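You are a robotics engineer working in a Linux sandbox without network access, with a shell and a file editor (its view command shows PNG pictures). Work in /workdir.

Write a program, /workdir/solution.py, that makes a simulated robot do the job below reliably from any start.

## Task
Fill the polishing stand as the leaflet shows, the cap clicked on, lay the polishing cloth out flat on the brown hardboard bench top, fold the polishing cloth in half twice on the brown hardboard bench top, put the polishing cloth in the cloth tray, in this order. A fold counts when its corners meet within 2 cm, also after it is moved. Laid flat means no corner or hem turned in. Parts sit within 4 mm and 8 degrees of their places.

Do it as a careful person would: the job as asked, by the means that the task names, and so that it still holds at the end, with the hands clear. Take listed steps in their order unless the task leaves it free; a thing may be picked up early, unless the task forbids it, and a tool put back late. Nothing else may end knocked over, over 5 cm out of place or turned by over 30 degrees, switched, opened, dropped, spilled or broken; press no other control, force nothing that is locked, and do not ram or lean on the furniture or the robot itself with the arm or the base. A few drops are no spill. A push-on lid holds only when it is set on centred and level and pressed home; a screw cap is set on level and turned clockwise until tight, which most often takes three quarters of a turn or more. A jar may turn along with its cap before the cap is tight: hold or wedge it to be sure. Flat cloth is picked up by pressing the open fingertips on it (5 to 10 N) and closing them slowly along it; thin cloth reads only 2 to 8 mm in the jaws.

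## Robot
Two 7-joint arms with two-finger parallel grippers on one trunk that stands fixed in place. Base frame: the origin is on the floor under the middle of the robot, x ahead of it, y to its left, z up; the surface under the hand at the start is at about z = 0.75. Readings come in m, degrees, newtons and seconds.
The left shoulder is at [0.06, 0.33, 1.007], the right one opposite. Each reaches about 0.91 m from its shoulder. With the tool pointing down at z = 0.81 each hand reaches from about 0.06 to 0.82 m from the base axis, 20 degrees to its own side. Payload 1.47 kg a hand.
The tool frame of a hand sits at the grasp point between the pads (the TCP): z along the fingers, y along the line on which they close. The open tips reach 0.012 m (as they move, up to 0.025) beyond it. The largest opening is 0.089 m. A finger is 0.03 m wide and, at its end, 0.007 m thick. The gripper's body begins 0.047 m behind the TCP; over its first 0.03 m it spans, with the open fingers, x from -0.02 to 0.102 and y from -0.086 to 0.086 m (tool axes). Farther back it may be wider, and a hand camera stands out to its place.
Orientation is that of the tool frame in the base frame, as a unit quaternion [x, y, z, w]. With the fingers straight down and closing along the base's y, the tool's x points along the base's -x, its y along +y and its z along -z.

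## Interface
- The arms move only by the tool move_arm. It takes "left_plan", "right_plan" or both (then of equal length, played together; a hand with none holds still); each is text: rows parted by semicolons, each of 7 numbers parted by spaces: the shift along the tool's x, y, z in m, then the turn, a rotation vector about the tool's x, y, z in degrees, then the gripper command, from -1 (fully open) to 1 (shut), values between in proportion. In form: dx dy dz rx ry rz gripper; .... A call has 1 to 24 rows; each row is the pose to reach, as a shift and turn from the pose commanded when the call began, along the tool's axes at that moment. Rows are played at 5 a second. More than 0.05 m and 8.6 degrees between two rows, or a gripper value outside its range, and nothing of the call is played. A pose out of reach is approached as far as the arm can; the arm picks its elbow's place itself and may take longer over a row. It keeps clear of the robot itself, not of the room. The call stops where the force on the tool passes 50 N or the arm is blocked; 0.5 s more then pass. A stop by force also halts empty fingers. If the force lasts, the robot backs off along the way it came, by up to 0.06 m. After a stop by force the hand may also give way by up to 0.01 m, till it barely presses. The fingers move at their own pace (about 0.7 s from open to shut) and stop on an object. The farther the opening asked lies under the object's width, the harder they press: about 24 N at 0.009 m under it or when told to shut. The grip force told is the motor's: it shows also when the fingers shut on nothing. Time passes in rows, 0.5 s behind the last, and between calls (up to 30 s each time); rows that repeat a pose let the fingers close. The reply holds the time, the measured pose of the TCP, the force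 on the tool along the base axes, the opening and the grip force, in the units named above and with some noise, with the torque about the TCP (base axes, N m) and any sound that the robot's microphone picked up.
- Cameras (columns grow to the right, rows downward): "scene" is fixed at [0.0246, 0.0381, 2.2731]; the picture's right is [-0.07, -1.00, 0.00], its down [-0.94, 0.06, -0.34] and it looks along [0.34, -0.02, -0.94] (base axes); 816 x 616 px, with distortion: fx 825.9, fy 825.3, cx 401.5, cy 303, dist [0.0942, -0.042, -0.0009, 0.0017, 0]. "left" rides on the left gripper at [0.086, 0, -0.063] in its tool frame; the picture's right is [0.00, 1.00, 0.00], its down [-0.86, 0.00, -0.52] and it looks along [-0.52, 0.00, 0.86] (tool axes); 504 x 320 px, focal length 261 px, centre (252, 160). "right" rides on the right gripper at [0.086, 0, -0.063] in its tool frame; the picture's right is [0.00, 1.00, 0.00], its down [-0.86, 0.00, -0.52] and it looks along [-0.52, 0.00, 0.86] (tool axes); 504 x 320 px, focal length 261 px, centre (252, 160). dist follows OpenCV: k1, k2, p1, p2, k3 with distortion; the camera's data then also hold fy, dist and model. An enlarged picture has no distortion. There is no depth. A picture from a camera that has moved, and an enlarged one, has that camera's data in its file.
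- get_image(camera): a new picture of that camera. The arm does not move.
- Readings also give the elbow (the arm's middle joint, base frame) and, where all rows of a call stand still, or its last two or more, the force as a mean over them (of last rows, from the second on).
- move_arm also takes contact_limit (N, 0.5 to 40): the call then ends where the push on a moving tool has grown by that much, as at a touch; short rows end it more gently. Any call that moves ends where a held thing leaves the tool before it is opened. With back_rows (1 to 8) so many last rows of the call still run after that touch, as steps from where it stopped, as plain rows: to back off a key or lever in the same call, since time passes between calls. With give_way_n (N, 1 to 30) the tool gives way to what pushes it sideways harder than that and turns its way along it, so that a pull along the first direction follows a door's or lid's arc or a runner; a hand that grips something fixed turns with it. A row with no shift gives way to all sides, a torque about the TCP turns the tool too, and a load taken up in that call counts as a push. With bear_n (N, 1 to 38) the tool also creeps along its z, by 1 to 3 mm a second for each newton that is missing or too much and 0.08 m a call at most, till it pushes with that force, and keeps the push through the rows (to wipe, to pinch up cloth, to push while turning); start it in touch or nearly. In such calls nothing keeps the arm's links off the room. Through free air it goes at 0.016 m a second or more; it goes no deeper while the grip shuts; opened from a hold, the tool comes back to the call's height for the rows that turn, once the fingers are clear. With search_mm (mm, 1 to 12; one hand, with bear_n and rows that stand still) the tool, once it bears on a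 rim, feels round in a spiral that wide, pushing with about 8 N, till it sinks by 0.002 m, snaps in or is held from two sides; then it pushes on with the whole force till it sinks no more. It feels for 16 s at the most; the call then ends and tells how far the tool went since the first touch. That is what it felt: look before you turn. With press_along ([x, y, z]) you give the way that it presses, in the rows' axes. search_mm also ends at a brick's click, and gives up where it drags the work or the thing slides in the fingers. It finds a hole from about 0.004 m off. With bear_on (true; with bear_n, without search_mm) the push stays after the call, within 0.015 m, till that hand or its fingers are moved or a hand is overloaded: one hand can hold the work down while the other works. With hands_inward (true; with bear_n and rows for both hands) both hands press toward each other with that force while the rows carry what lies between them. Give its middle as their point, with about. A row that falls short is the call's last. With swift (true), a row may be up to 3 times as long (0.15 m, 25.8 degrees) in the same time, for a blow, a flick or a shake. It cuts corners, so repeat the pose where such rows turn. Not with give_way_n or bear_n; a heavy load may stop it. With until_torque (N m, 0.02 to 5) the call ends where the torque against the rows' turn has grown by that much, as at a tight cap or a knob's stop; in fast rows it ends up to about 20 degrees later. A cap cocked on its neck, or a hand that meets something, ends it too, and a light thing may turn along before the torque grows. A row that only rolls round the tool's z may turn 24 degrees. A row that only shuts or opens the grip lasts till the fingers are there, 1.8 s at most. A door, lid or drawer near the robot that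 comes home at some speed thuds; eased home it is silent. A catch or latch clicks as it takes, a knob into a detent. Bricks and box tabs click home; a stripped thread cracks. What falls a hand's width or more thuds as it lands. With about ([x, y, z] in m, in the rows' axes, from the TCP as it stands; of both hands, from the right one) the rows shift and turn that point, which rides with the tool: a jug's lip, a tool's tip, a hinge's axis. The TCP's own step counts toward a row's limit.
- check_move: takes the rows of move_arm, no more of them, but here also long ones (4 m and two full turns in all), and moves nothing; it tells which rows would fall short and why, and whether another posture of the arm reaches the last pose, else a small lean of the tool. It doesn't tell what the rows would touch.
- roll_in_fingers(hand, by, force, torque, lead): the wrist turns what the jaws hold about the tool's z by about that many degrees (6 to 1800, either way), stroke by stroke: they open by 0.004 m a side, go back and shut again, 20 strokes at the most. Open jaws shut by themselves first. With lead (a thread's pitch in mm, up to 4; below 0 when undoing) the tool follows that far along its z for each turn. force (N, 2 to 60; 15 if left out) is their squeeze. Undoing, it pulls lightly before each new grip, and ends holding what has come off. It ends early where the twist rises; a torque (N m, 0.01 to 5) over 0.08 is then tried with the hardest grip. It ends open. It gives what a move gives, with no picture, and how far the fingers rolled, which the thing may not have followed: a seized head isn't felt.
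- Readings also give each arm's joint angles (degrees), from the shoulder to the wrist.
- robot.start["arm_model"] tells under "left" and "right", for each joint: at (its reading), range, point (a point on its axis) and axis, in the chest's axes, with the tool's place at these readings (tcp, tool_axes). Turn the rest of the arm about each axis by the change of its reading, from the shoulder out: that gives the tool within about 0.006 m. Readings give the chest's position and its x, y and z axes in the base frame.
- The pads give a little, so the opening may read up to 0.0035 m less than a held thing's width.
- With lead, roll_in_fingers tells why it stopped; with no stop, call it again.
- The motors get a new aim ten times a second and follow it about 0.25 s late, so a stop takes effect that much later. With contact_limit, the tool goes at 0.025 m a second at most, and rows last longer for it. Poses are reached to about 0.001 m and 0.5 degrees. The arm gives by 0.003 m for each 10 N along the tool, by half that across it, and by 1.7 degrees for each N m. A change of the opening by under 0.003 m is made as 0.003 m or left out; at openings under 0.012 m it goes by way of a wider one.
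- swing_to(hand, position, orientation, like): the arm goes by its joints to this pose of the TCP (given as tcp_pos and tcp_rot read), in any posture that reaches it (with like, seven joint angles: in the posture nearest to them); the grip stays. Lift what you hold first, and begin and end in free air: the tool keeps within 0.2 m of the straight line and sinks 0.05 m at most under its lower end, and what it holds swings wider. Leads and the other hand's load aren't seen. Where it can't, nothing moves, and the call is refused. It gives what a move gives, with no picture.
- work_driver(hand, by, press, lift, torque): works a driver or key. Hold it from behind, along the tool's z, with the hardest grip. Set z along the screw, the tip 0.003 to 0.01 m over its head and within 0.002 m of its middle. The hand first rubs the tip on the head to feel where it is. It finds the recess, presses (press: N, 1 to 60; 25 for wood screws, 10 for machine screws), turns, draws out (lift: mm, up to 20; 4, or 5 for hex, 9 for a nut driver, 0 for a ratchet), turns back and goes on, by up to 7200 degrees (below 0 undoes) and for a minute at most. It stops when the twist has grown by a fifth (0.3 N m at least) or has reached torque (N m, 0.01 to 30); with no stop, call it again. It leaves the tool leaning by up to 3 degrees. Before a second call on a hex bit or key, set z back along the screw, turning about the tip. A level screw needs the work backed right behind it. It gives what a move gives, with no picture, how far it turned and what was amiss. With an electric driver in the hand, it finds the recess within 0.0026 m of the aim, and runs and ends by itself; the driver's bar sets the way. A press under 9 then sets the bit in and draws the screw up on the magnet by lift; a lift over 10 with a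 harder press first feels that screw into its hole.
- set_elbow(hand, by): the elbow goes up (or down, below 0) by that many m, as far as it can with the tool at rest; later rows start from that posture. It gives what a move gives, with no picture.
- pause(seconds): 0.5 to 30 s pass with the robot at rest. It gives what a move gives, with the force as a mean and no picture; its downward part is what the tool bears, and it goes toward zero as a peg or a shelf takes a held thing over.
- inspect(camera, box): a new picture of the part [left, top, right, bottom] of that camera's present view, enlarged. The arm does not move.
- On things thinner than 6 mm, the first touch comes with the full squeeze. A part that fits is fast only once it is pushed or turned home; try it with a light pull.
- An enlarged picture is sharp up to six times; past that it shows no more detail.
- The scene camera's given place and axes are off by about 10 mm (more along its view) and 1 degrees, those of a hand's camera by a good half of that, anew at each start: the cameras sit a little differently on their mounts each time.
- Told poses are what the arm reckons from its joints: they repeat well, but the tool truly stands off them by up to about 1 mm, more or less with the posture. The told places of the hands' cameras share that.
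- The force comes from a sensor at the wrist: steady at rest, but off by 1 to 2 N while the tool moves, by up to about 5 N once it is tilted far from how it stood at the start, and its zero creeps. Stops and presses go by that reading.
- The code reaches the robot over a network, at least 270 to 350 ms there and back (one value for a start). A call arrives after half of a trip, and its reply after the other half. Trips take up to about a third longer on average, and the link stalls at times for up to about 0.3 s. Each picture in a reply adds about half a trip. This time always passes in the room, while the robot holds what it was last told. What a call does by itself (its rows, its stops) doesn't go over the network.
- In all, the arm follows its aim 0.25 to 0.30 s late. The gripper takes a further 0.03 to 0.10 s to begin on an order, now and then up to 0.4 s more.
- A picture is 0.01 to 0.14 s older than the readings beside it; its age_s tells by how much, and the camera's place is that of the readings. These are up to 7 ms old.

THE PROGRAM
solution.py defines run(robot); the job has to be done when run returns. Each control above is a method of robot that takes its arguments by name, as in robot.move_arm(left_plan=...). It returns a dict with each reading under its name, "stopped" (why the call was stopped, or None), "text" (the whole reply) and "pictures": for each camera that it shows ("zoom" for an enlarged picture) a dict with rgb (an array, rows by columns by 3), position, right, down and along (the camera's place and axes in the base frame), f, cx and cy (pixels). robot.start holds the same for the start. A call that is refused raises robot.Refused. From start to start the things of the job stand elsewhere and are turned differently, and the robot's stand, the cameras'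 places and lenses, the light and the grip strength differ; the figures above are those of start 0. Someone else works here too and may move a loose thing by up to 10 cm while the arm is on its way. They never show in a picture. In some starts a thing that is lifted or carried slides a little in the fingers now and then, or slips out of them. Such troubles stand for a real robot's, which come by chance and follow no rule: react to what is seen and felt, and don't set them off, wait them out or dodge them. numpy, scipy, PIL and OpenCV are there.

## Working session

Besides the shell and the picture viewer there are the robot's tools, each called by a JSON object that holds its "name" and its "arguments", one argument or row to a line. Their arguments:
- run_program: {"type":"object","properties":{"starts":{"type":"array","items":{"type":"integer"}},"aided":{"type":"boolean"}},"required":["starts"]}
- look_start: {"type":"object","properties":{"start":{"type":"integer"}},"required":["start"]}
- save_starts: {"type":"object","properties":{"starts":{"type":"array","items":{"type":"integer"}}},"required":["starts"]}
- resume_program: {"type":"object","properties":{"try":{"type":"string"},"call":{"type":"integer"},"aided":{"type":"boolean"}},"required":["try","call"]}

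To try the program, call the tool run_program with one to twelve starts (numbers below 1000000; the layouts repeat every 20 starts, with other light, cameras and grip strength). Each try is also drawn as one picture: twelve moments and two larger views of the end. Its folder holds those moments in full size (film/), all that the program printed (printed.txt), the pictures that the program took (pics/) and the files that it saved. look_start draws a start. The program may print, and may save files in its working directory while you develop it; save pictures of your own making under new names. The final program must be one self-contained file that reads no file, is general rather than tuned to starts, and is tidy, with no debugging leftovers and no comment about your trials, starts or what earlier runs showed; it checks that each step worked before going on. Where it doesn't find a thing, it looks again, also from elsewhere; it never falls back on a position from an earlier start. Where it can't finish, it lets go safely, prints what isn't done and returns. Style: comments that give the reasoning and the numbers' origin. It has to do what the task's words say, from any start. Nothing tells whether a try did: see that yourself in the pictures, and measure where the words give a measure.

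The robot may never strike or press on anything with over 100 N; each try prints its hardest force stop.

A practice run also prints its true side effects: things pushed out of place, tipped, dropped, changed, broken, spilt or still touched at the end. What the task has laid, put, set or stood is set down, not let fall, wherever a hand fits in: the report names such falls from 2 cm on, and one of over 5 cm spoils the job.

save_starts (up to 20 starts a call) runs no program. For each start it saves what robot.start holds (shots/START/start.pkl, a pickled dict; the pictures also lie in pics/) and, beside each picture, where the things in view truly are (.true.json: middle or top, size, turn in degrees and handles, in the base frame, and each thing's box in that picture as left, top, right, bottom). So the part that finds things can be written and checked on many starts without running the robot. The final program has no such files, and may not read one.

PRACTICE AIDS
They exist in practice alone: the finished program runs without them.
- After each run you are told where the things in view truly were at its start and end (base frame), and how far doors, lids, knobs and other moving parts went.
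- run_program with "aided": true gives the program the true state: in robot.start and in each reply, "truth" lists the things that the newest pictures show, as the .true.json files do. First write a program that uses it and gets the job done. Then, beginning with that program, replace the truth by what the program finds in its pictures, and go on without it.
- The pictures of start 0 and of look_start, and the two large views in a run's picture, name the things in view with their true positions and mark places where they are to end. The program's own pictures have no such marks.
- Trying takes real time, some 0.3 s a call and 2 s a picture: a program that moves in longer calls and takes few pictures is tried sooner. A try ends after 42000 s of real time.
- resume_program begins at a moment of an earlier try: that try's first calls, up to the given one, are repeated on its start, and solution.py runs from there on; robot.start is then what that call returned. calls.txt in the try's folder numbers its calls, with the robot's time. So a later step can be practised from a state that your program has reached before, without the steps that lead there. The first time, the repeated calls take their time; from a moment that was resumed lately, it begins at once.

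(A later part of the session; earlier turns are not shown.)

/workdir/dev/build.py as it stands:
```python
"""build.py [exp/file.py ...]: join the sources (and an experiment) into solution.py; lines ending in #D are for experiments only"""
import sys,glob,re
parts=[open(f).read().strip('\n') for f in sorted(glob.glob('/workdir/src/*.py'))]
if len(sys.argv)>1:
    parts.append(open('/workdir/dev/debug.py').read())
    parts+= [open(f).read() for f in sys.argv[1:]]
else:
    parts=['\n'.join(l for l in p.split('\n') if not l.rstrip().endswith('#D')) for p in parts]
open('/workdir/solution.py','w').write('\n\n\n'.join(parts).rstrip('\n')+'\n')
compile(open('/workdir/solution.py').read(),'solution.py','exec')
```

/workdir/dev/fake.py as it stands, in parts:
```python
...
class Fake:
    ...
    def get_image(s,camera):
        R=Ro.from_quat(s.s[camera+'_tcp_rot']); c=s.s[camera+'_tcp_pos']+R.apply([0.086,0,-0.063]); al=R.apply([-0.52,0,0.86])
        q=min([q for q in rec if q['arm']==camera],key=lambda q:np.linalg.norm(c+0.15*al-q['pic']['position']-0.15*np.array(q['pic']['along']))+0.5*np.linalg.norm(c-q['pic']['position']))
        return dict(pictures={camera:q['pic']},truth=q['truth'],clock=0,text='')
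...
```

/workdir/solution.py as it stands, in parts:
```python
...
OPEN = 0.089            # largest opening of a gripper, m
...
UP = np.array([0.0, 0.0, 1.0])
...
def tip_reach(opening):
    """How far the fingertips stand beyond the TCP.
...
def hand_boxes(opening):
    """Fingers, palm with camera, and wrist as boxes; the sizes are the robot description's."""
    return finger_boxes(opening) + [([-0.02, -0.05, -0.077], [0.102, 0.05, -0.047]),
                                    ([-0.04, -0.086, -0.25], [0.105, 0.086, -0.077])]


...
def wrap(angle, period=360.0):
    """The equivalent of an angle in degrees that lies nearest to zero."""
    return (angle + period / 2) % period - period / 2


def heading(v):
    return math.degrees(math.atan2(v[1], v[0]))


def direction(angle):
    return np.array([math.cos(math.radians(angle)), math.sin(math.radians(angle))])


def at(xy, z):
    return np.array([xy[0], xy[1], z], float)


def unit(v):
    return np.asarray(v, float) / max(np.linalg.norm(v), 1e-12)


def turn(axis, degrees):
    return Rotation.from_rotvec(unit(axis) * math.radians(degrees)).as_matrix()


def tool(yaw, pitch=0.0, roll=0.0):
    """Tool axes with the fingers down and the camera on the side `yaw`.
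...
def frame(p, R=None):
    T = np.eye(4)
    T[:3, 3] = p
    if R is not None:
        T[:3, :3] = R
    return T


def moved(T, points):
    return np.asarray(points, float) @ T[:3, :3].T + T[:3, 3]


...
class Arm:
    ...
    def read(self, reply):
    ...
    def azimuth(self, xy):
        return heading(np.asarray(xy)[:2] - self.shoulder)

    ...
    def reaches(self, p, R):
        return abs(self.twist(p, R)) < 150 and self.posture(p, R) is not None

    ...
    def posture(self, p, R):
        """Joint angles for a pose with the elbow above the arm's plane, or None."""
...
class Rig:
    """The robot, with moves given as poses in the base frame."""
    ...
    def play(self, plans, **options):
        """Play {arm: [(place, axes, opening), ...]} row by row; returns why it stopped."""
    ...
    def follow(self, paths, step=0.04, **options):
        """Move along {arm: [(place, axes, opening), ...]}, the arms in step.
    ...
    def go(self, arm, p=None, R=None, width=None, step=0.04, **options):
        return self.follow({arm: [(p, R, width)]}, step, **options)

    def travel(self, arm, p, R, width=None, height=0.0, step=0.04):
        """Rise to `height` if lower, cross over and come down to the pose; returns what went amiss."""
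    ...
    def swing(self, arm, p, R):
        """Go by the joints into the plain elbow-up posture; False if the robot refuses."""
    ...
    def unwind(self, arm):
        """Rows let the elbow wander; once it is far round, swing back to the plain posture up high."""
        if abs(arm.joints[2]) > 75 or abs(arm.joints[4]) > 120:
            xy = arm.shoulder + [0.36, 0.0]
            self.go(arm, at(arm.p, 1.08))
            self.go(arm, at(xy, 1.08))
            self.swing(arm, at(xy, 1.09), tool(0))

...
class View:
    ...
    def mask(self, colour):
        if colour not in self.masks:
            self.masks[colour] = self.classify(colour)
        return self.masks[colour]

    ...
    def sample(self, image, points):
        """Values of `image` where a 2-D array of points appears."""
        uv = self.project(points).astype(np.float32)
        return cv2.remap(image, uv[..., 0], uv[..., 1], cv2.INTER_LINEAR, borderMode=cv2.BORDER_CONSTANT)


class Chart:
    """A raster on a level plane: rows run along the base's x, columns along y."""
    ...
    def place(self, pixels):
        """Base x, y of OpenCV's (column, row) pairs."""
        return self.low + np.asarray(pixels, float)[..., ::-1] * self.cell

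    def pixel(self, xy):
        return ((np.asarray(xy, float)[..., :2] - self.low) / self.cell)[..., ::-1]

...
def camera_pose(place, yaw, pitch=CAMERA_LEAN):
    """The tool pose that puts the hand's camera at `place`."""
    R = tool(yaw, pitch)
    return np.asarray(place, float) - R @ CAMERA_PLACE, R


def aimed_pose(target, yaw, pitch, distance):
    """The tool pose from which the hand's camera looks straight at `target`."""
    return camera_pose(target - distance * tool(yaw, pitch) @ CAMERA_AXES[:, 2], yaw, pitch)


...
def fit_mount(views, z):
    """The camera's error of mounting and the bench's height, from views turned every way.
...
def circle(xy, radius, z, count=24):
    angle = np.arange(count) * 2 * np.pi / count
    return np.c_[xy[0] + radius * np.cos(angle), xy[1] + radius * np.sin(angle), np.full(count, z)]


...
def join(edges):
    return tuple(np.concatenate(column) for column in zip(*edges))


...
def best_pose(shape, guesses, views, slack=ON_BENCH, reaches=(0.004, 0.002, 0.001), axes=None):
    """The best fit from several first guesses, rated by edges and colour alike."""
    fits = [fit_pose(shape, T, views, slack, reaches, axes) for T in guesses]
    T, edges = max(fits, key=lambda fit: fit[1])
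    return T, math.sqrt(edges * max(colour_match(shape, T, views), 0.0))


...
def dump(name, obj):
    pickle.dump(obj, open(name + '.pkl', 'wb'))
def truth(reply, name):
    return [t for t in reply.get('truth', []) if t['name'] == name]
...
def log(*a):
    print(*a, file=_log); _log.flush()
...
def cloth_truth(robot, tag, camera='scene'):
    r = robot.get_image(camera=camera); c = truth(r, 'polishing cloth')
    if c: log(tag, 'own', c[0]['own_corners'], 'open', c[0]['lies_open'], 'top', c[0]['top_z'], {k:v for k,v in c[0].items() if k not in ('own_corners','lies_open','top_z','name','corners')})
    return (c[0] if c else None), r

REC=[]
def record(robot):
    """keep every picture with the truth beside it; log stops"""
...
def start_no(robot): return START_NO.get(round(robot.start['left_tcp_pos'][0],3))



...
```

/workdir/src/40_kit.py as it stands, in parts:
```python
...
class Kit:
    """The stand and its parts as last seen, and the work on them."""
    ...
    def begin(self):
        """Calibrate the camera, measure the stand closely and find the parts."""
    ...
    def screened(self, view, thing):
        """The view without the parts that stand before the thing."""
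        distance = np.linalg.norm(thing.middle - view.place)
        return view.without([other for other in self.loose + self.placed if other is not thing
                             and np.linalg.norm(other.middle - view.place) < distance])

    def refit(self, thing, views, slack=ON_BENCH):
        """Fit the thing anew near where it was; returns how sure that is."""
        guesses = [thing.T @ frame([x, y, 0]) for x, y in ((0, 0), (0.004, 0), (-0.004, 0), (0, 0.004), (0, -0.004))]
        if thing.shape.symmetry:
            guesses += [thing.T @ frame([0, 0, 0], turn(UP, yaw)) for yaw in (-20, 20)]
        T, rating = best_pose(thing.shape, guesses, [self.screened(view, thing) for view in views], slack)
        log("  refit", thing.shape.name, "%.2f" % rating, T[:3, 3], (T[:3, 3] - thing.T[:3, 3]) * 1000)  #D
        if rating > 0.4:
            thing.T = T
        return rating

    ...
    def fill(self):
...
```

```bash
cd /workdir && python3 - <<'EOF'
s=open('src/40_kit.py').read()
s=s.replace('''        T, rating = best_pose(thing.shape, guesses, [self.screened(view, thing) for view in views], slack)
''','''        slack = np.array(slack) * [1, 1, 1, 1, 1, bool(thing.shape.symmetry)]
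        T, rating = best_pose(thing.shape, guesses, [self.screened(view, thing) for view in views], slack)
''')
open('src/40_kit.py','w').write(s)
EOF
cat > src/50_outline.py <<'EOF'
# ----------------------------------------------------------------------------
# The cloth as the cameras see it
# ----------------------------------------------------------------------------

SIDE = 0.30             # of the square cloth, m
THICKNESS = 0.002


class Corner:
    """A pointed place of the outline.

    `before` and `after` are the directions of the two edges away from it, going
    anticlockwise; `flaw` tells how unlike a true corner of the cloth it is.
    """

    def __init__(self, xy, before, after, flaw):
        self.xy, self.before, self.after, self.flaw = xy, before, after, flaw
        self.inward = unit(before + after)


class Outline:
    """The cloth's footprint: what all views agree to be yellow at the bench's level."""

    def __init__(self, views, chart, z):
        self.chart = chart
        points = chart.points(z + THICKNESS)
        seen = sum(view.sample(view.clear, points) for view in views)
        other = sum(view.sample((1 - view.mask("yellow")) * view.clear, points) for view in views)
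        yellow = ((seen > 0.9) & (other < 0.5 * np.maximum(1, seen - 1))).astype(np.uint8)
        yellow = cv2.morphologyEx(yellow, cv2.MORPH_CLOSE, np.ones((3, 3), np.uint8))
        contours, _ = cv2.findContours(yellow, cv2.RETR_EXTERNAL, cv2.CHAIN_APPROX_NONE)
        contour = max(contours, key=cv2.contourArea, default=np.zeros((1, 1, 2), np.int32))
        self.area = cv2.contourArea(contour) * chart.cell ** 2
        self.mask = cv2.drawContours(np.zeros_like(yellow), [contour], -1, 1, -1)
        self.points = chart.place(contour[:, 0])
        if cv2.contourArea(self.points.astype(np.float32), True) < 0:
            self.points = self.points[::-1]
        self.middle = chart.low + np.array(ndimage.center_of_mass(self.mask)) * chart.cell

    @cached_property
    def corners(self):
        """The places where two straight edges meet at about a right angle, anticlockwise."""
        way = np.r_[0, np.cumsum(np.linalg.norm(np.diff(self.points, axis=0), axis=1))]
        points = np.array([np.interp(np.arange(0, way[-1], 0.002), way, axis) for axis in self.points.T]).T
        found = []
        for k in range(len(points)):
            sides = [points[(k + sense * np.arange(3, 19)) % len(points)] for sense in (-1, 1)]
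            lines = [np.linalg.svd(side - side.mean(axis=0))[2][0] for side in sides]
            before, after = [line * np.sign(line @ (side[-1] - side[0])) for line, side in zip(lines, sides)]
            angle = wrap(heading(before) - heading(after))
            if not 20 < angle < 140:
                found.append(Corner(points[k], before, after, 99.0))
                continue
            s = np.linalg.solve(np.c_[before, -after], sides[1].mean(axis=0) - sides[0].mean(axis=0))[0]
            xy = sides[0].mean(axis=0) + s * before
            bent = sum(np.std((side - xy) @ [-line[1], line[0]]) for side, line in zip(sides, lines))
            blunt = np.linalg.norm(xy - points[k])
            found.append(Corner(xy if blunt < 0.005 else points[k], before, after,
                                abs(angle - 88) / 25 + bent / 0.002 + blunt / 0.004))
        flaws = np.array([corner.flaw for corner in found])
        least = ndimage.minimum_filter1d(flaws, 21, mode="wrap")
        return [corner for corner, best in zip(found, least) if corner.flaw == best < 99]

    @cached_property
    def box(self):
        """The corners of the least rectangle round the outline."""
        return cv2.boxPoints(cv2.minAreaRect((1000 * self.points).astype(np.float32))).astype(float) / 1000

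    def axes(self, near):
        """Middle of that rectangle, its axis nearest to a direction, and its size along and across that."""
        u, v = sorted((self.box[1] - self.box[0], self.box[2] - self.box[1]), key=lambda e: -abs(unit(e) @ near))
        return self.box.mean(axis=0), unit(u) * np.sign(u @ near), np.linalg.norm(u), np.linalg.norm(v)
EOF
cat > exp/c1.py <<'EOF'
TIP=tip_reach(0.003)
def leaned(arm,tip,R):
    a=arm.azimuth(tip); axis=at(direction(a-90),0)
    for lean in range(0,66,5):
        axes=turn(axis,lean)@R; p=tip-TIP*axes[:,2]; q=arm.posture(p,axes)
        if q is not None and q[3]>48: break
    return p,axes
def tip_of(arm): return arm.p+TIP*arm.R[:,2]
def left_of(u): return np.array([-u[1],u[0]])
def hand_points(p,R,w):
    P=[np.stack(np.meshgrid(*[np.linspace(a,b,max(2,int((b-a)/0.015)+1)) for a,b in zip(*box)]),-1).reshape(-1,3) for box in hand_boxes(w)[-4:-1]+[([-0.04,-0.05,-0.25],[0.05,0.05,-0.077]),([0.05,-0.045,-0.11],[0.105,0.045,-0.077])]]
    return moved(frame(p,R),np.concatenate(P))
def hands_gap(spots,w=0.055):
    A,B=[hand_points(at(xy,0),tool(yaw),w) for xy,yaw in spots.values()]
    return spatial.cKDTree(A).query(B)[0].min()
class Cloth:
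    def __init__(s,rig,kit):
        s.rig,s.kit,s.z=rig,kit,kit.z; s.L,s.R=rig.left,rig.right
        b=kit.stand.T[:2,3]+[0.065,-0.335]; s.front=b[0]-0.37; s.site=np.array([s.front+0.19,b[1]+0.03])
        s.chart=Chart(s.site-0.4,s.site+0.4,0.001); s.n=0
    def park(s,arm):
        side=1 if arm is s.L else -1
        s.rig.travel(arm,np.array([0.36,s.site[1]+side*0.42,1.04]),tool(0),OPEN,0.92)
    def look(s,tag,xy=None):
        xy=s.site if xy is None else xy
        s.park(s.L); V=[]
        for yaw,off in ((30,(-0.02,-0.05)),(5,(0.0,0.04))):
            s.rig.travel(s.R,*camera_pose(at(xy+off,s.z+0.40),yaw,25),OPEN,0.92); V.append(s.rig.look(s.R))
        o=Outline(V,s.chart,s.z); c=[t for t in REC[-1]['truth'] if t['name']=='polishing cloth']; s.n+=1
        im=V[-1].sample(V[-1].rgb,s.chart.points(s.z))[...,::-1].copy()
        cv2.polylines(im,[s.chart.pixel(o.points).round().astype(np.int32)],True,(255,0,0),1)
        for k in o.corners:
            u=tuple(s.chart.pixel(k.xy).astype(int).tolist()); cv2.circle(im,u,7,(0,0,255),2)
        if c:
            C=np.array(c[0]['own_corners']); s.C=C; D=lambda i,j:np.linalg.norm(C[i]-C[j])
            for q in C: cv2.circle(im,tuple(s.chart.pixel(q).astype(int).tolist()),4,(0,160,0),-1)
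            log('LOOK',tag,'t=%.0f'%s.rig.reply['clock'],'open',c[0]['lies_open'],'top %.3f'%(c[0]['top_z']-0.75),'area %.2f'%(o.area/0.09),'sides',' '.join('%.3f'%D(i,(i+1)%4) for i in range(4)),'diag %.3f %.3f'%(D(0,2),D(1,3)),'flaws',' '.join('%.1f'%k.flaw for k in o.corners))
        cv2.imwrite('top_%02d_%s.png'%(s.n,tag),im[::-1,::-1][170:630,170:630]); dump('rec',REC)
        return o
    def pinch(s,spots,w=0.055,F=7):
        rig=s.rig
        for a in rig.arms:
            if a not in spots: s.park(a)
        pose={a:leaned(a,at(xy,s.z),tool(yaw))[1] if not a.reaches(at(xy,s.z+0.1),tool(yaw)) else tool(yaw) for a,(xy,yaw) in spots.items()}
        if len(spots)==2 and np.linalg.norm(s.R.p[:2]-spots[s.L][0])<0.3: s.park(s.R)
        for a,(xy,yaw) in spots.items():
            r=rig.travel(a,at(xy,s.z+0.10),pose[a],w,0.87)
            if r: log('  travel',a.name,r[:80])
        rig.follow({a:[(at(xy,s.z+tip_reach(w)+0.014),pose[a],None)] for a,(xy,yaw) in spots.items()},0.012)
        rig.play({a:[(a.p,a.R,a.grip)]*7 for a in spots},bear_n=F)
        h={a:a.p[2]-tip_reach(a.width)-s.z for a in spots}
        rig.play({a:[(a.p,a.R,x) for x in np.linspace(a.grip,0,6)[1:]] for a in spots},bear_n=F)
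        log('  pinch',' '.join('%s h %.4f F %.0f w %.4f'%(a.name,h[a],a.force[2],a.width) for a in spots))
        return all(a.width>0.0008 for a in spots)
    def move(s,paths,step=0.025):
        r=s.rig.follow({a:[(*leaned(a,t,R),None) for t,R in path] for a,path in paths.items()},step)
        miss=max(np.linalg.norm(tip_of(a)-path[-1][0]) for a,path in paths.items())
        if miss>0.008: log('  short by %.3f'%miss)
        return r
    def stretch(s,most=0.34):
        rig,L,R=s.rig,s.L,s.R; u=unit(at(L.p-R.p,0)); base=(R.force-L.force)@u
        for k in range(30):
            gap=np.linalg.norm(tip_of(L)-tip_of(R))
            if gap>most or (R.force-L.force)@u>4: break
            rig.follow({L:[(L.p+0.03*u,None,None)],R:[(R.p-0.03*u,None,None)]},0.003,contact_limit=2)
        log('  taut at %.3f'%gap,'pull %.1f'%((R.force-L.force)@u/2),'w',L.width,R.width)
        return gap
    def release(s,arms,w,mode):
        rig=s.rig
        if mode=='press':
            rig.play({a:[(a.p,a.R,0)]*4 for a in arms},bear_n=3)
            rig.play({a:[(a.p+(at(a.R[:,1],0)*np.sign(a.R[:,1]@(a.p-rig.other(a).p))*x/2 if len(arms)==2 else 0),a.R,x) for x in np.linspace(0,w,6)[1:]] for a in arms},bear_n=3)
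        else: rig.play({a:[(a.p,a.R,x) for x in np.linspace(0,w,4)[1:]] for a in arms})
        rig.follow({a:[(a.p-0.04*a.R[:,2],None,None),(a.p-0.04*a.R[:,2]+0.06*UP,None,None)] for a in arms},0.015)
    def spread(s,o,style,rel):
        L,R=s.L,s.R; K=o.corners; opts=[]
        for i,j in itertools.permutations(range(len(K)),2):
            a,b=K[i],K[j]; d=np.linalg.norm(a.xy-b.xy)      # a: left hand, b: right hand, anticlockwise from a to b
            if not 0.08<d<0.33 or (o.middle-a.xy)@left_of(b.xy-a.xy)<0: continue
            between=[K[(i+k)%len(K)].flaw for k in range(1,(j-i)%len(K))]
            cost=a.flaw+b.flaw+sum(max(0,3-f) for f in between)+abs(wrap(heading(b.xy-a.xy)+90))/60
            if style=='edge':
                spots={L:(a.xy+0.038*a.after+0.02*a.before,heading(left_of(a.after))),R:(b.xy+0.038*b.before+0.02*b.after,heading(-left_of(b.before)))}; ends={L:0,R:0}
            else:
                spots={L:(a.xy+0.038*a.inward,heading(a.inward)),R:(b.xy+0.038*b.inward,heading(b.inward))}; ends={L:-45,R:45}
            for tl,tr in itertools.product((0,30,60,-30),(0,-30,-60,30)):
                sp={L:(spots[L][0],spots[L][1]+tl),R:(spots[R][0],spots[R][1]+tr)}
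                opts.append((cost+(abs(tl)+abs(tr))/40,sp,{L:ends[L]+tl,R:ends[R]+tr},d,tl,tr))
        for cost,sp,ends,d,tl,tr in sorted(opts,key=lambda x:x[0])[:150]:
            if all(a.reaches(at(xy,s.z+0.03),tool(yaw)) for a,(xy,yaw) in sp.items()) and hands_gap(sp)>0.025: break
        else: log('  no pair'); return False
        log('  pair cost %.1f d %.2f turn %d %d'%(cost,d,tl,tr),'true dist',[np.linalg.norm(s.C[:,:2]-xy,axis=1).round(2).tolist() for xy,_ in sp.values()])
        if not s.pinch(sp,0.05 if style=='edge' else 0.055):
            s.release([L,R],0.05,'air'); return True
        xf,yc=s.site[0]+0.15,s.site[1]; z=s.z; sg={L:1,R:-1}
        half=max(0.07,min(0.085,np.linalg.norm(L.p-R.p)/2))
        s.move({a:[(tip_of(a)+0.10*UP,a.R),(np.array([xf-0.08,yc+sg[a]*half,z+0.33]),tool(ends[a]*0.3))] for a in(L,R)})
        gap=s.stretch(); half=gap/2-0.002
        s.move({a:[(np.array([x,yc+sg[a]*half,z+h]),tool(ends[a])) for x,h in((xf+0.04,0.32),(xf+0.03,0.29),(xf-0.03,0.24),(xf-0.14,0.14),(xf-0.25,0.035),(xf-0.28,0.008))] for a in(L,R)})
        log('  laid w',L.width,R.width,L.force,R.force)
        s.release([L,R],0.05,rel); return True
    def fold_mid(s,o,u,arms,sense,tilt,w=0.055):
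        c,u,along,across=o.axes(u); v=left_of(u); L,R=s.L,s.R; z=s.z
        if len(arms)==2:
            if v@(L.shoulder-R.shoulder)<0: v=-v
            spots={L:(c+v*(across/2-0.025),heading(-v)),R:(c-v*(across/2-0.025),heading(v))}
        else:
            a=arms[0]; spots={a:(c,min((heading(v),heading(-v)),key=lambda y:abs(wrap(y-a.azimuth(c)))))}
        if not s.pinch(spots,w): s.release(arms,0.05,'air'); return False
        d=u*sense; h=along/2; axis=at(left_of(d),0)
        s.move({a:[(at(xy,z+h+0.02),tool(yaw))] for a,(xy,yaw) in spots.items()},0.015)
        s.peek('hang')
        s.move({a:[(at(xy+d*x,z+y),turn(axis,tilt*t)@tool(yaw)) for x,y,t in((-0.09,h+0.02,0),(-0.08,h,0),(-0.04,h-0.03,0.2),(h-0.09,0.03,1),(h-0.07,0.012,1))] for a,(xy,yaw) in spots.items()},0.015)
        s.release(arms,0.02,'air'); return True
    def fold_over(s,o,u,arms,tilt):
        c,u,along,across=o.axes(u); v=left_of(u); L,R=s.L,s.R; z=s.z; e=c-u*(along/2-0.017)
        if len(arms)==2: spots={L:(e+v*(across/2-0.036),heading(u)),R:(e-v*(across/2-0.036),heading(u))}
        else: spots={arms[0]:(e,heading(u))}
        if not s.pinch(spots,0.05): s.release(arms,0.05,'air'); return False
        reach=along-0.03; axis=at(v,0); sg={L:-1,R:1}
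        s.move({a:[(at(xy+u*reach*(1-math.cos(t))/2+(v*sg[a]*0.0 if len(arms)==2 else 0),z+0.012+0.36*along*math.sin(t)),turn(axis,tilt*t/math.pi)@tool(yaw)) for t in np.linspace(0.25,math.pi,9)] for a,(xy,yaw) in spots.items()},0.015)
        s.release(arms,0.04,'air'); return True
    def peek(s,tag):
        r=s.rig.robot.get_image(camera='scene'); c=truth(r,'polishing cloth')
        if c: log('  ',tag,(np.array(c[0]['own_corners'])-at(s.site,0.75)).round(3).tolist())
    def lift_test(s,o,how):
        c,u,along,across=o.axes(np.array([0,1.0])); R=s.R
        xy=c if how=='centre' else c+u*(along/2-0.04)*how
        if not s.pinch({R:(xy,heading(u)-90)},0.06): s.release([R],0.05,'air'); return
        s.move({R:[(at(xy,s.z+0.17),R.R)]},0.015); s.peek('carried')
        if how=='centre':
            s.move({R:[(at(xy,s.z+0.01),R.R)]},0.015); s.release([R],0.06,'press')
        else:
            d=u*how; s.move({R:[(at(xy+d*x,s.z+y),R.R) for x,y in((-0.12,0.14),(-0.11,0.11),(-0.02,0.03),(0,0.01))]},0.015); s.release([R],0.05,'air')
def run(robot):
    import traceback
    n=start_no(robot); robot=record(robot); rig=Rig(robot); L,R=rig.left,rig.right
    try:
        rig.swing(R,np.array([0.35,-0.35,1.10]),tool(0,0))
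        kit=Kit(rig)
        try: kit.fill()
        except Trouble: log(traceback.format_exc())
        log('ASSEMBLED',rig.reply['clock'],'call',robot.n)
        rig.go(L,at(L.p,0.95)); rig.unwind(L)
        c=Cloth(rig,kit); c.park(L); V=[]
        for yaw,pitch,d in ((-40,10,0.38),(0,30,0.36),(30,45,0.36),(30,15,0.36),(70,30,0.36),(110,15,0.38)):
            rig.travel(R,*aimed_pose(at(c.site+[0,-0.1],c.z),yaw,pitch,d),OPEN,0.95); V.append(rig.look(R))
        R.mount,z,ok=fit_mount(V,c.z); log('right',R.mount,z,ok)
        k=[0,1,2,4,5,6,7,8,9,10,11,12].index(n)
        style=('edge','diag')[k%2]; rel=('air','press')[k//2%2]; log('VARIANT',k,style,rel)
        for it in range(4):
            o=c.look('spread%d'%it)
            if o.area>0.085 or it==3 or not c.spread(o,style,rel): break
        if o.area>0.075:
            f1=k%3; log('FOLD1',f1)
            c.fold_over(o,np.array([1.0,0]),[L,R],30) if f1==2 else c.fold_mid(o,np.array([1.0,0]),[L,R],-1,(0,40)[f1])
            o=c.look('fold1'); f2=k//3%2; log('FOLD2',f2)
            c.fold_mid(o,np.array([0,1.0]),[R],-1,30) if f2==0 else c.fold_over(o,np.array([0,1.0]),[R],30)
            o=c.look('fold2'); how=('centre',-1)[k//6]; log('LIFT',how)
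            c.lift_test(o,how); c.look('moved')
    except Exception:
        log(traceback.format_exc())
    log('end',rig.reply['clock'],time.process_time())
    dump('rec',REC)
EOF
python3 dev/build.py exp/c1.py && cat > dev/t_x.py <<'EOF'
import sys,os
sys.argv=['x','runs/007_start0','1']
src=open('/workdir/dev/fake.py').read().split("g={}")[0]; exec(src)
g={}; exec(compile(open('/workdir/solution.py').read(),'solution.py','exec'),g)
K=g['Kit']; K.fill=lambda s:s.begin()
Fake.get_image0=Fake.get_image
Fake.get_image=lambda s,camera: s.get_image0('right' if camera=='scene' else camera)
sp=g['Cloth'].spread
def spread(s,o,a,b):
    sp(s,o,a,b); L,R=s.L,s.R
    s.fold_over(o,np.array([1.0,0]),[L,R],30); s.fold_mid(o,np.array([1.0,0]),[L,R],-1,40); s.fold_mid(o,np.array([0,1.0]),[R],-1,30); s.fold_over(o,np.array([0,1.0]),[R],30); s.lift_test(o,'centre'); s.lift_test(o,-1)
g['Cloth'].spread=spread
g['run'](Fake()); print(open('log.txt').read()[-2500:])
EOF
python3 dev/t_x.py | cut -c1-200
```

```text
calibrate [ 0.0005  0.0053 -0.0034 -0.0093 -0.0007 -0.002 ] 0.7504258956657414 285
stand [0.5846 0.3448 0.7504] 0.06422986875679762 0.8215584631617456
calibrate [ 0.001   0.0051 -0.004  -0.0096 -0.0018 -0.0025] 0.7507329346784726 442
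stand [0.5851 0.345  0.7507] 0.07623809910261692 0.7731651781123723
  found felt wheel [0.3498 0.1863] 0.99
  found cap [0.3226 0.3313] 0.96
  found felt wheel [0.456 0.145] 0.96
  found green bar [0.2945 0.2485] 0.94
  found felt wheel [0.4244 0.2817] 0.93
  found felt wheel [0.4955 0.5766] 0.90
  found blue bar [0.4088 0.5836] 0.89
  found brown bar [0.4419 0.5322] 0.84
  found white bar [0.6087 0.5765] 0.83
  found bottle [0.3936 0.4029] 0.79
ASSEMBLED 0.0 call 22
right [-0.0039  0.0007  0.001  -0.0011 -0.0075  0.01  ] 0.7505548555013838 406
VARIANT 0 edge air
LOOK spread0 t=0 open 0.32 top 0.063 area 0.31 sides 0.117 0.069 0.214 0.242 diag 0.164 0.253 flaws 2.5 3.4 4.2 2.4 3.5 3.6 3.7 3.7 1.0
  pair cost 5.8 d 0.26 turn 30 0 true dist [[0.21, 0.21, 0.16, 0.05], [0.1, 0.03, 0.06, 0.23]]
  pinch left h 0.0140 F 0 w 0.0300 right h 0.0140 F 0 w 0.0300
  taut at 0.350 pull 0.0 w 0.030000199999999994 0.030000199999999994
  laid w 0.030000199999999994 0.030000199999999994 [0. 0. 0.] [0. 0. 0.]
  pinch left h 0.0140 F 0 w 0.0300 right h 0.0140 F 0 w 0.0300
  pinch left h 0.0140 F 0 w 0.0350 right h 0.0140 F 0 w 0.0350
   hang [[0.11, 0.054, 0.001], [0.111, -0.063, 0.001], [0.052, -0.099, 0.001], [-0.129, 0.016, 0.001]]
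  pinch right h 0.0140 F 0 w 0.0350
   hang [[0.11, 0.054, 0.001], [0.111, -0.063, 0.001], [0.052, -0.099, 0.001], [-0.129, 0.016, 0.001]]
  pinch right h 0.0140 F 0 w 0.0300
  pinch right h 0.0140 F 0 w 0.0400
   carried [[0.11, 0.054, 0.001], [0.111, -0.063, 0.001], [0.052, -0.099, 0.001], [-0.129, 0.016, 0.001]]
  pinch right h 0.0140 F 0 w 0.0400
   carried [[0.11, 0.054, 0.001], [0.111, -0.063, 0.001], [0.052, -0.099, 0.001], [-0.129, 0.016, 0.001]]
end 0.0 15.564299569
```

```bash
cd /workdir && python3 - <<'EOF'
s=open('exp/c1.py').read()
s=s.replace("""            if style=='edge':
""","""            da,db=[np.linalg.norm(s.C[:,:2]-k.xy,axis=1) for k in (a,b)]
            cost+=-6*(da.min()<0.015)-6*(db.min()<0.015)+12*((da.argmin()-db.argmin())%2==0)
            if style=='edge':
""")
open('exp/c1.py','w').write(s)
EOF
python3 dev/build.py exp/c1.py
```

```text
(no output)
```

{"name": "run_program", "arguments": {
  "starts": [0,1,2,4,5,6,7,8,9,10,11,12],
  "aided": true
}}

```text
start 0: the program ran to its end; ended at 618 s after 303 calls; force stops 2, the hardest at 62 N; side effects: none; picture: runs/009_start0/film.png
truly, at the start (base frame, m): compound bar middle [0.443, 0.532, 0.78], turned 78.0 degrees; compound bar middle [0.61, 0.577, 0.78], turned 37.0 degrees; compound bar middle [0.295, 0.249, 0.78], turned -43.0 degrees; compound bar middle [0.41, 0.584, 0.78], turned -8.0 degrees; felt wheel middle [0.456, 0.146, 0.76], turned 99.0 degrees; felt wheel middle [0.425, 0.282, 0.76], turned 175.0 degrees; felt wheel middle [0.496, 0.576, 0.76], turned 18.0 degrees; felt wheel middle [0.351, 0.187, 0.76], turned -30.0 degrees; alloy polish middle [0.394, 0.403, 0.795], turned 81.0 degrees; polish cap middle [0.323, 0.332,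 0.758], turned -37.0 degrees; polishing cloth middle [0.49, 0.036, 0.77], its own corners [[0.58, 0.094, 0.751], [0.581, -0.023, 0.751], [0.522, -0.059, 0.751], [0.341, 0.056, 0.751]], 32% lying open; brown hardboard bench top top [0.65, 0.01, 0.75], turned -90.0 degrees; polish tray top [0.58, -0.373, 0.754], turned -126.0 degrees; polishing stand middle [0.585, 0.345, 0.769], turned -90.0 degrees; cloth tray middle [0.58, -0.373, 0.765], turned -126.0 degrees
truly, at the end (base frame, m): compound bar middle [0.616, 0.43, 0.788], turned -178.0 degrees; compound bar middle [0.618, 0.388, 0.788], turned 2.0 degrees; compound bar middle [0.619, 0.346, 0.788], turned 92.0 degrees; compound bar middle [0.62, 0.305, 0.788], turned -88.0 degrees; felt wheel middle [0.554, 0.311, 0.768], turned -148.0 degrees; felt wheel middle [0.55, 0.419, 0.768], turned -159.0 degrees; felt wheel middle [0.552, 0.366, 0.768], turned -8.0 degrees; felt wheel middle [0.555, 0.259, 0.768], turned 73.0 degrees; alloy polish middle [0.619, 0.255, 0.803], turned -13.0 degrees; polish cap middle [0.619, 0.255, 0.844], turned -45.0 degrees; polishing cloth middle [0.575, 0.015, 0.762], its own corners [[0.513, 0.125, 0.751], [0.699, -0.001, 0.751], [0.709, -0.124, 0.751], [0.47, 0.047, 0.772]], 38% lying open; polish tray top [0.58, -0.373, 0.754], turned -126.0 degrees; polishing stand middle [0.587, 0.34, 0.769], turned -88.0 degrees

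start 1: the program ran to its end; ended at 736 s after 313 calls; force stops 0; side effects: none; picture: runs/009_start1/film.png
truly, at the start (base frame, m): compound bar middle [0.376, 0.166, 0.78], turned -146.0 degrees; compound bar middle [0.352, 0.261, 0.78], turned -15.0 degrees; compound bar middle [0.415, 0.364, 0.78], turned 7.0 degrees; compound bar middle [0.334, 0.339, 0.78], turned -82.0 degrees; felt wheel middle [0.334, 0.4, 0.76], turned 29.0 degrees; felt wheel middle [0.576, 0.568, 0.76], turned -122.0 degrees; felt wheel middle [0.481, 0.323, 0.76], turned -30.0 degrees; felt wheel middle [0.473, 0.439, 0.76], turned 69.0 degrees; alloy polish middle [0.477, 0.153, 0.795], turned 115.0 degrees; polish cap middle [0.325, 0.131, 0.758], turned 166.0 degrees; polishing cloth middle [0.536, 0.006, 0.769], its own corners [[0.611, 0.093, 0.751], [0.608, -0.05, 0.751], [0.563, -0.114, 0.751], [0.379, 0.035, 0.751]], 36% lying open; brown hardboard bench top top [0.65, 0.01, 0.75], turned -90.0 degrees; polish tray top [0.428, -0.293, 0.754], turned -99.0 degrees; polishing stand middle [0.585, 0.345, 0.769], turned -90.0 degrees; cloth tray middle [0.428, -0.293, 0.765], turned -99.0 degrees; leaflet middle [0.845, 0.301, 0.883], turned -96.0 degrees
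truly, at the end (base frame, m): compound bar middle [0.623, 0.439, 0.788], turned -92.0 degrees; compound bar middle [0.62, 0.399, 0.788], turned 88.0 degrees; compound bar middle [0.619, 0.355, 0.788], turned 89.0 degrees; compound bar middle [0.618, 0.314, 0.788], turned 178.0 degrees; felt wheel middle [0.55, 0.271, 0.768], turned 103.0 degrees; felt wheel middle [0.556, 0.434, 0.768], turned -137.0 degrees; felt wheel middle [0.555, 0.379, 0.768], turned -37.0 degrees; felt wheel middle [0.553, 0.325, 0.768], turned 101.0 degrees; alloy polish middle [0.615, 0.264, 0.803], turned 68.0 degrees; polish cap middle [0.615, 0.264, 0.844], turned 133.0 degrees; polishing cloth middle [0.404, 0.009, 0.76], its own corners [[0.494, 0.046, 0.752], [0.438, 0.071, 0.751], [0.489, 0.085, 0.753], [0.417, 0.11, 0.751]], 25% lying open; brown hardboard bench top top [0.65, 0.01, 0.75], turned -90.0 degrees; polish tray top [0.428, -0.293, 0.754], turned -99.0 degrees; polishing stand middle [0.587, 0.351, 0.769], turned -92.0 degrees

start 2: the program ran to its end; ended at 735 s after 320 calls; force stops 0; side effects: none; picture: runs/009_start2/film.png
truly, at the start (base frame, m): compound bar middle [0.384, 0.306, 0.78], turned 156.0 degrees; compound bar middle [0.293, 0.133, 0.78], turned -13.0 degrees; compound bar middle [0.417, 0.435, 0.78], turned -173.0 degrees; compound bar middle [0.439, 0.339, 0.78], turned 47.0 degrees; felt wheel middle [0.284, 0.351, 0.76], turned 2.0 degrees; felt wheel middle [0.262, 0.441, 0.76], turned 70.0 degrees; felt wheel middle [0.357, 0.238, 0.76], turned 174.0 degrees; felt wheel middle [0.421, 0.231, 0.76], turned 72.0 degrees; alloy polish middle [0.274, 0.597, 0.795], turned 76.0 degrees; polish cap middle [0.362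, 0.391, 0.758], turned -22.0 degrees; polishing cloth middle [0.411, 0.026, 0.769], its own corners [[0.511, 0.065, 0.751], [0.498, -0.041, 0.751], [0.397, -0.094, 0.751], [0.267, 0.09, 0.751]], 34% lying open; brown hardboard bench top top [0.6, 0.06, 0.75], turned -90.0 degrees; polish tray top [0.493, -0.309, 0.754], turned -114.0 degrees; cloth tray middle [0.493, -0.309, 0.765], turned -114.0 degrees; polishing stand middle [0.535, 0.395, 0.769], turned -90.0 degrees; leaflet middle [0.741, 0.331, 0.883], turned -96.0 degrees
truly, at the end (base frame, m): compound bar middle [0.573, 0.484, 0.788], turned -91.0 degrees; compound bar middle [0.571, 0.441, 0.788], turned 179.0 degrees; compound bar middle [0.57, 0.4, 0.788], turned -91.0 degrees; compound bar middle [0.569, 0.357, 0.788], turned 180.0 degrees; felt wheel middle [0.504, 0.422, 0.768], turned -6.0 degrees; felt wheel middle [0.503, 0.314, 0.768], turned 128.0 degrees; felt wheel middle [0.505, 0.476, 0.768], turned -152.0 degrees; felt wheel middle [0.503, 0.367, 0.768], turned 135.0 degrees; alloy polish middle [0.566, 0.307, 0.803], turned -59.0 degrees; polish cap middle [0.566, 0.307, 0.844], turned -14.0 degrees; polishing cloth middle [0.556, 0.035, 0.765], its own corners [[0.476, 0.051, 0.766], [0.528, 0.104, 0.754], [0.568, 0.069, 0.751], [0.56, 0.079, 0.758]], 19% lying open; brown hardboard bench top top [0.6, 0.06, 0.75], turned -90.0 degrees; polish tray top [0.493, -0.309, 0.754], turned -114.0 degrees; polishing stand middle [0.538, 0.394, 0.769], turned -91.0 degrees

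start 4: the simulator could not run this start; take another

start 5: the program ran to its end; ended at 166 s after 61 calls; force stops 0; side effects: none; picture: runs/009_start5/film.png
truly, at the start (base frame, m): compound bar middle [0.476, 0.136, 0.78], turned -154.0 degrees; compound bar middle [0.464, 0.548, 0.78], turned 51.0 degrees; compound bar middle [0.582, 0.198, 0.78], turned 176.0 degrees; compound bar middle [0.34, 0.375, 0.78], turned 147.0 degrees; felt wheel middle [0.39, 0.219, 0.76], turned 108.0 degrees; felt wheel middle [0.314, 0.454, 0.76], turned 84.0 degrees; felt wheel middle [0.457, 0.311, 0.76], turned 75.0 degrees; felt wheel middle [0.385, 0.154, 0.76], turned -176.0 degrees; alloy polish middle [0.416, 0.419, 0.795], turned 104.0 degrees; polish cap middle [0.488, 0.396, 0.758], turned 169.0 degrees; polishing cloth middle [0.559, -0.01, 0.77], its own corners [[0.633, 0.065, 0.751], [0.632, -0.064, 0.751], [0.575, -0.136, 0.769], [0.405, 0.049, 0.751]], 38% lying open; polish tray top [0.486, -0.284, 0.754], turned -73.0 degrees; polishing stand middle [0.585, 0.345, 0.769], turned -90.0 degrees; cloth tray middle [0.486, -0.284, 0.765], turned -73.0 degrees
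truly, at the end (base frame, m): compound bar middle [0.553, 0.401, 0.77], turned -98.0 degrees; compound bar middle [0.464, 0.548, 0.78], turned 51.0 degrees; compound bar middle [0.582, 0.198, 0.78], turned 176.0 degrees; compound bar middle [0.34, 0.375, 0.78], turned 147.0 degrees; felt wheel middle [0.39, 0.219, 0.76], turned 108.0 degrees; felt wheel middle [0.314, 0.454, 0.76], turned 84.0 degrees; felt wheel middle [0.457, 0.311, 0.76], turned 75.0 degrees; felt wheel middle [0.385, 0.154, 0.76], turned -176.0 degrees; alloy polish middle [0.416, 0.419, 0.795], turned 104.0 degrees; polish cap middle [0.488, 0.396, 0.758], turned 169.0 degrees; polishing cloth middle [0.559, -0.01, 0.77], its own corners [[0.633, 0.065, 0.751], [0.632, -0.064, 0.751], [0.575, -0.136, 0.769], [0.405, 0.049, 0.751]], 38% lying open; brown hardboard bench top top [0.65, 0.01, 0.75], turned -90.0 degrees; polish tray top [0.486, -0.284, 0.754], turned -73.0 degrees; cloth tray middle [0.486, -0.284, 0.765], turned -73.0 degrees; polishing stand middle [0.588, 0.356, 0.769], turned -90.0 degrees; leaflet middle [0.806, 0.186, 0.883], turned -94.0 degrees

start 6: the simulator could not run this start; take another

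start 7: the simulator could not run this start; take another

start 8: the simulator could not run this start; take another

start 9: the simulator could not run this start; take another

start 10: the program ran to its end; ended at 577 s after 269 calls; force stops 0; side effects: none; picture: runs/009_start10/film.png
truly, at the start (base frame, m): compound bar middle [0.548, 0.547, 0.78], turned -116.0 degrees; compound bar middle [0.422, 0.277, 0.78], turned -166.0 degrees; compound bar middle [0.479, 0.435, 0.78], turned 55.0 degrees; compound bar middle [0.529, 0.224, 0.78], turned -168.0 degrees; felt wheel middle [0.456, 0.081, 0.76], turned 175.0 degrees; felt wheel middle [0.431, 0.192, 0.76], turned -12.0 degrees; felt wheel middle [0.398, 0.38, 0.76], turned 90.0 degrees; felt wheel middle [0.486, 0.367, 0.76], turned -25.0 degrees; alloy polish middle [0.533, 0.119, 0.795], turned 154.0 degrees; polish cap middle [0.496, 0.583, 0.758], turned -37.0 degrees; polishing cloth middle [0.53, -0.023, 0.768], its own corners [[0.604, 0.062, 0.751], [0.607, -0.072, 0.751], [0.571, -0.126, 0.751], [0.371, -0.007, 0.751]], 36% lying open; brown hardboard bench top top [0.7, 0.01, 0.75], turned -90.0 degrees; polish tray top [0.639, -0.374, 0.754], turned -101.0 degrees; polishing stand middle [0.635, 0.345, 0.769], turned -90.0 degrees; cloth tray middle [0.639, -0.374, 0.765], turned -101.0 degrees
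truly, at the end (base frame, m): compound bar middle [0.676, 0.447, 0.788], turned -88.0 degrees; compound bar middle [0.678, 0.406, 0.788], turned -88.0 degrees; compound bar middle [0.679, 0.363, 0.788], turned 92.0 degrees; compound bar middle [0.682, 0.321, 0.788], turned 90.0 degrees; felt wheel middle [0.613, 0.382, 0.768], turned -127.0 degrees; felt wheel middle [0.611, 0.436, 0.768], turned -3.0 degrees; felt wheel middle [0.615, 0.327, 0.768], turned 126.0 degrees; felt wheel middle [0.617, 0.273, 0.768], turned 25.0 degrees; alloy polish middle [0.682, 0.271, 0.803], turned -61.0 degrees; polish cap middle [0.682, 0.271, 0.844], turned -68.0 degrees; polishing cloth middle [0.592, -0.117, 0.763], its own corners [[0.651, -0.103, 0.751], [0.647, -0.06, 0.753], [0.37, -0.136, 0.762], [0.639, -0.05, 0.751]], 29% lying open; brown hardboard bench top top [0.7, 0.01, 0.75], turned -90.0 degrees; polish tray top [0.639, -0.374, 0.754], turned -101.0 degrees; polishing stand middle [0.648, 0.356, 0.769], turned -88.0 degrees

start 11: the program ran to its end; ended at 725 s after 309 calls; force stops 0; side effects: none; picture: runs/009_start11/film.png
truly, at the start (base frame, m): compound bar middle [0.473, 0.491, 0.78], turned -85.0 degrees; compound bar middle [0.423, 0.314, 0.78], turned -127.0 degrees; compound bar middle [0.491, 0.552, 0.78], turned 77.0 degrees; compound bar middle [0.547, 0.11, 0.78], turned 89.0 degrees; felt wheel middle [0.472, 0.388, 0.76], turned 21.0 degrees; felt wheel middle [0.398, 0.23, 0.76], turned 30.0 degrees; felt wheel middle [0.501, 0.322, 0.76], turned 135.0 degrees; felt wheel middle [0.42, 0.446, 0.76], turned 78.0 degrees; alloy polish middle [0.496, 0.256, 0.795], turned -126.0 degrees; polish cap middle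 [0.558, 0.498, 0.758], turned -88.0 degrees; polishing cloth middle [0.62, -0.005, 0.769], its own corners [[0.706, 0.045, 0.751], [0.702, -0.069, 0.751], [0.629, -0.136, 0.757], [0.482, -0.007, 0.751]], 30% lying open; polish tray top [0.563, -0.327, 0.754], turned -82.0 degrees; cloth tray middle [0.563, -0.327, 0.765], turned -82.0 degrees; polishing stand middle [0.635, 0.345, 0.769], turned -90.0 degrees
truly, at the end (base frame, m): compound bar middle [0.678, 0.432, 0.788], turned -2.0 degrees; compound bar middle [0.678, 0.391, 0.788], turned -93.0 degrees; compound bar middle [0.675, 0.348, 0.788], turned 178.0 degrees; compound bar middle [0.674, 0.307, 0.788], turned 88.0 degrees; felt wheel middle [0.608, 0.319, 0.768], turned 56.0 degrees; felt wheel middle [0.612, 0.427, 0.768], turned 81.0 degrees; felt wheel middle [0.61, 0.373, 0.768], turned 84.0 degrees; felt wheel middle [0.606, 0.264, 0.768], turned 106.0 degrees; alloy polish middle [0.67, 0.257, 0.803], turned 162.0 degrees; polish cap middle [0.67, 0.257, 0.844], turned -107.0 degrees; polishing cloth middle [0.462, 0.212, 0.772], its own corners [[0.498, 0.161, 0.751], [0.474, 0.199, 0.753], [0.557, 0.253, 0.751], [0.503, 0.223, 0.756]], 20% lying open; brown hardboard bench top top [0.7, 0.01, 0.75], turned -90.0 degrees; polishing stand middle [0.643, 0.344, 0.769], turned -92.0 degrees

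start 12: the program ran to its end; ended at 736 s after 318 calls; force stops 0; side effects: none; picture: runs/009_start12/film.png
truly, at the start (base frame, m): compound bar middle [0.347, 0.571, 0.78], turned -26.0 degrees; compound bar middle [0.557, 0.21, 0.78], turned 146.0 degrees; compound bar middle [0.43, 0.653, 0.78], turned 96.0 degrees; compound bar middle [0.45, 0.315, 0.78], turned -106.0 degrees; felt wheel middle [0.394, 0.27, 0.76], turned -135.0 degrees; felt wheel middle [0.292, 0.574, 0.76], turned -66.0 degrees; felt wheel middle [0.539, 0.631, 0.76], turned 145.0 degrees; felt wheel middle [0.337, 0.423, 0.76], turned -63.0 degrees; alloy polish middle [0.452, 0.498, 0.795], turned -24.0 degrees; polish cap middle [0.324, 0.229, 0.758], turned 74.0 degrees; polishing cloth middle [0.477, 0.126, 0.769], its own corners [[0.566, 0.188, 0.763], [0.559, 0.083, 0.751], [0.518, 0.031, 0.751], [0.308, 0.136, 0.753]], 32% lying open; brown hardboard bench top top [0.65, 0.11, 0.75], turned -90.0 degrees; polish tray top [0.52, -0.229, 0.754], turned -94.0 degrees; polishing stand middle [0.585, 0.445, 0.769], turned -90.0 degrees; cloth tray middle [0.52, -0.229, 0.765], turned -94.0 degrees
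truly, at the end (base frame, m): compound bar middle [0.616, 0.554, 0.788], turned 0.0 degrees; compound bar middle [0.616, 0.512, 0.788], turned 180.0 degrees; compound bar middle [0.615, 0.47, 0.788], turned 180.0 degrees; compound bar middle [0.617, 0.428, 0.788], turned -1.0 degrees; felt wheel middle [0.55, 0.491, 0.768], turned -125.0 degrees; felt wheel middle [0.549, 0.545, 0.768], turned -104.0 degrees; felt wheel middle [0.55, 0.437, 0.768], turned 161.0 degrees; felt wheel middle [0.55, 0.384, 0.768], turned -173.0 degrees; alloy polish middle [0.615, 0.378, 0.803], turned 31.0 degrees; polish cap middle [0.615, 0.378, 0.844], turned 53.0 degrees; polishing cloth middle [0.533, 0.307, 0.768], its own corners [[0.574, 0.331, 0.777], [0.54, 0.311, 0.782], [0.636, 0.339, 0.752], [0.59, 0.305, 0.763]], 17% lying open; brown hardboard bench top top [0.65, 0.11, 0.75], turned -90.0 degrees; polish tray top [0.52, -0.229, 0.754], turned -94.0 degrees; polishing stand middle [0.584, 0.465, 0.769], turned -90.0 degrees
```

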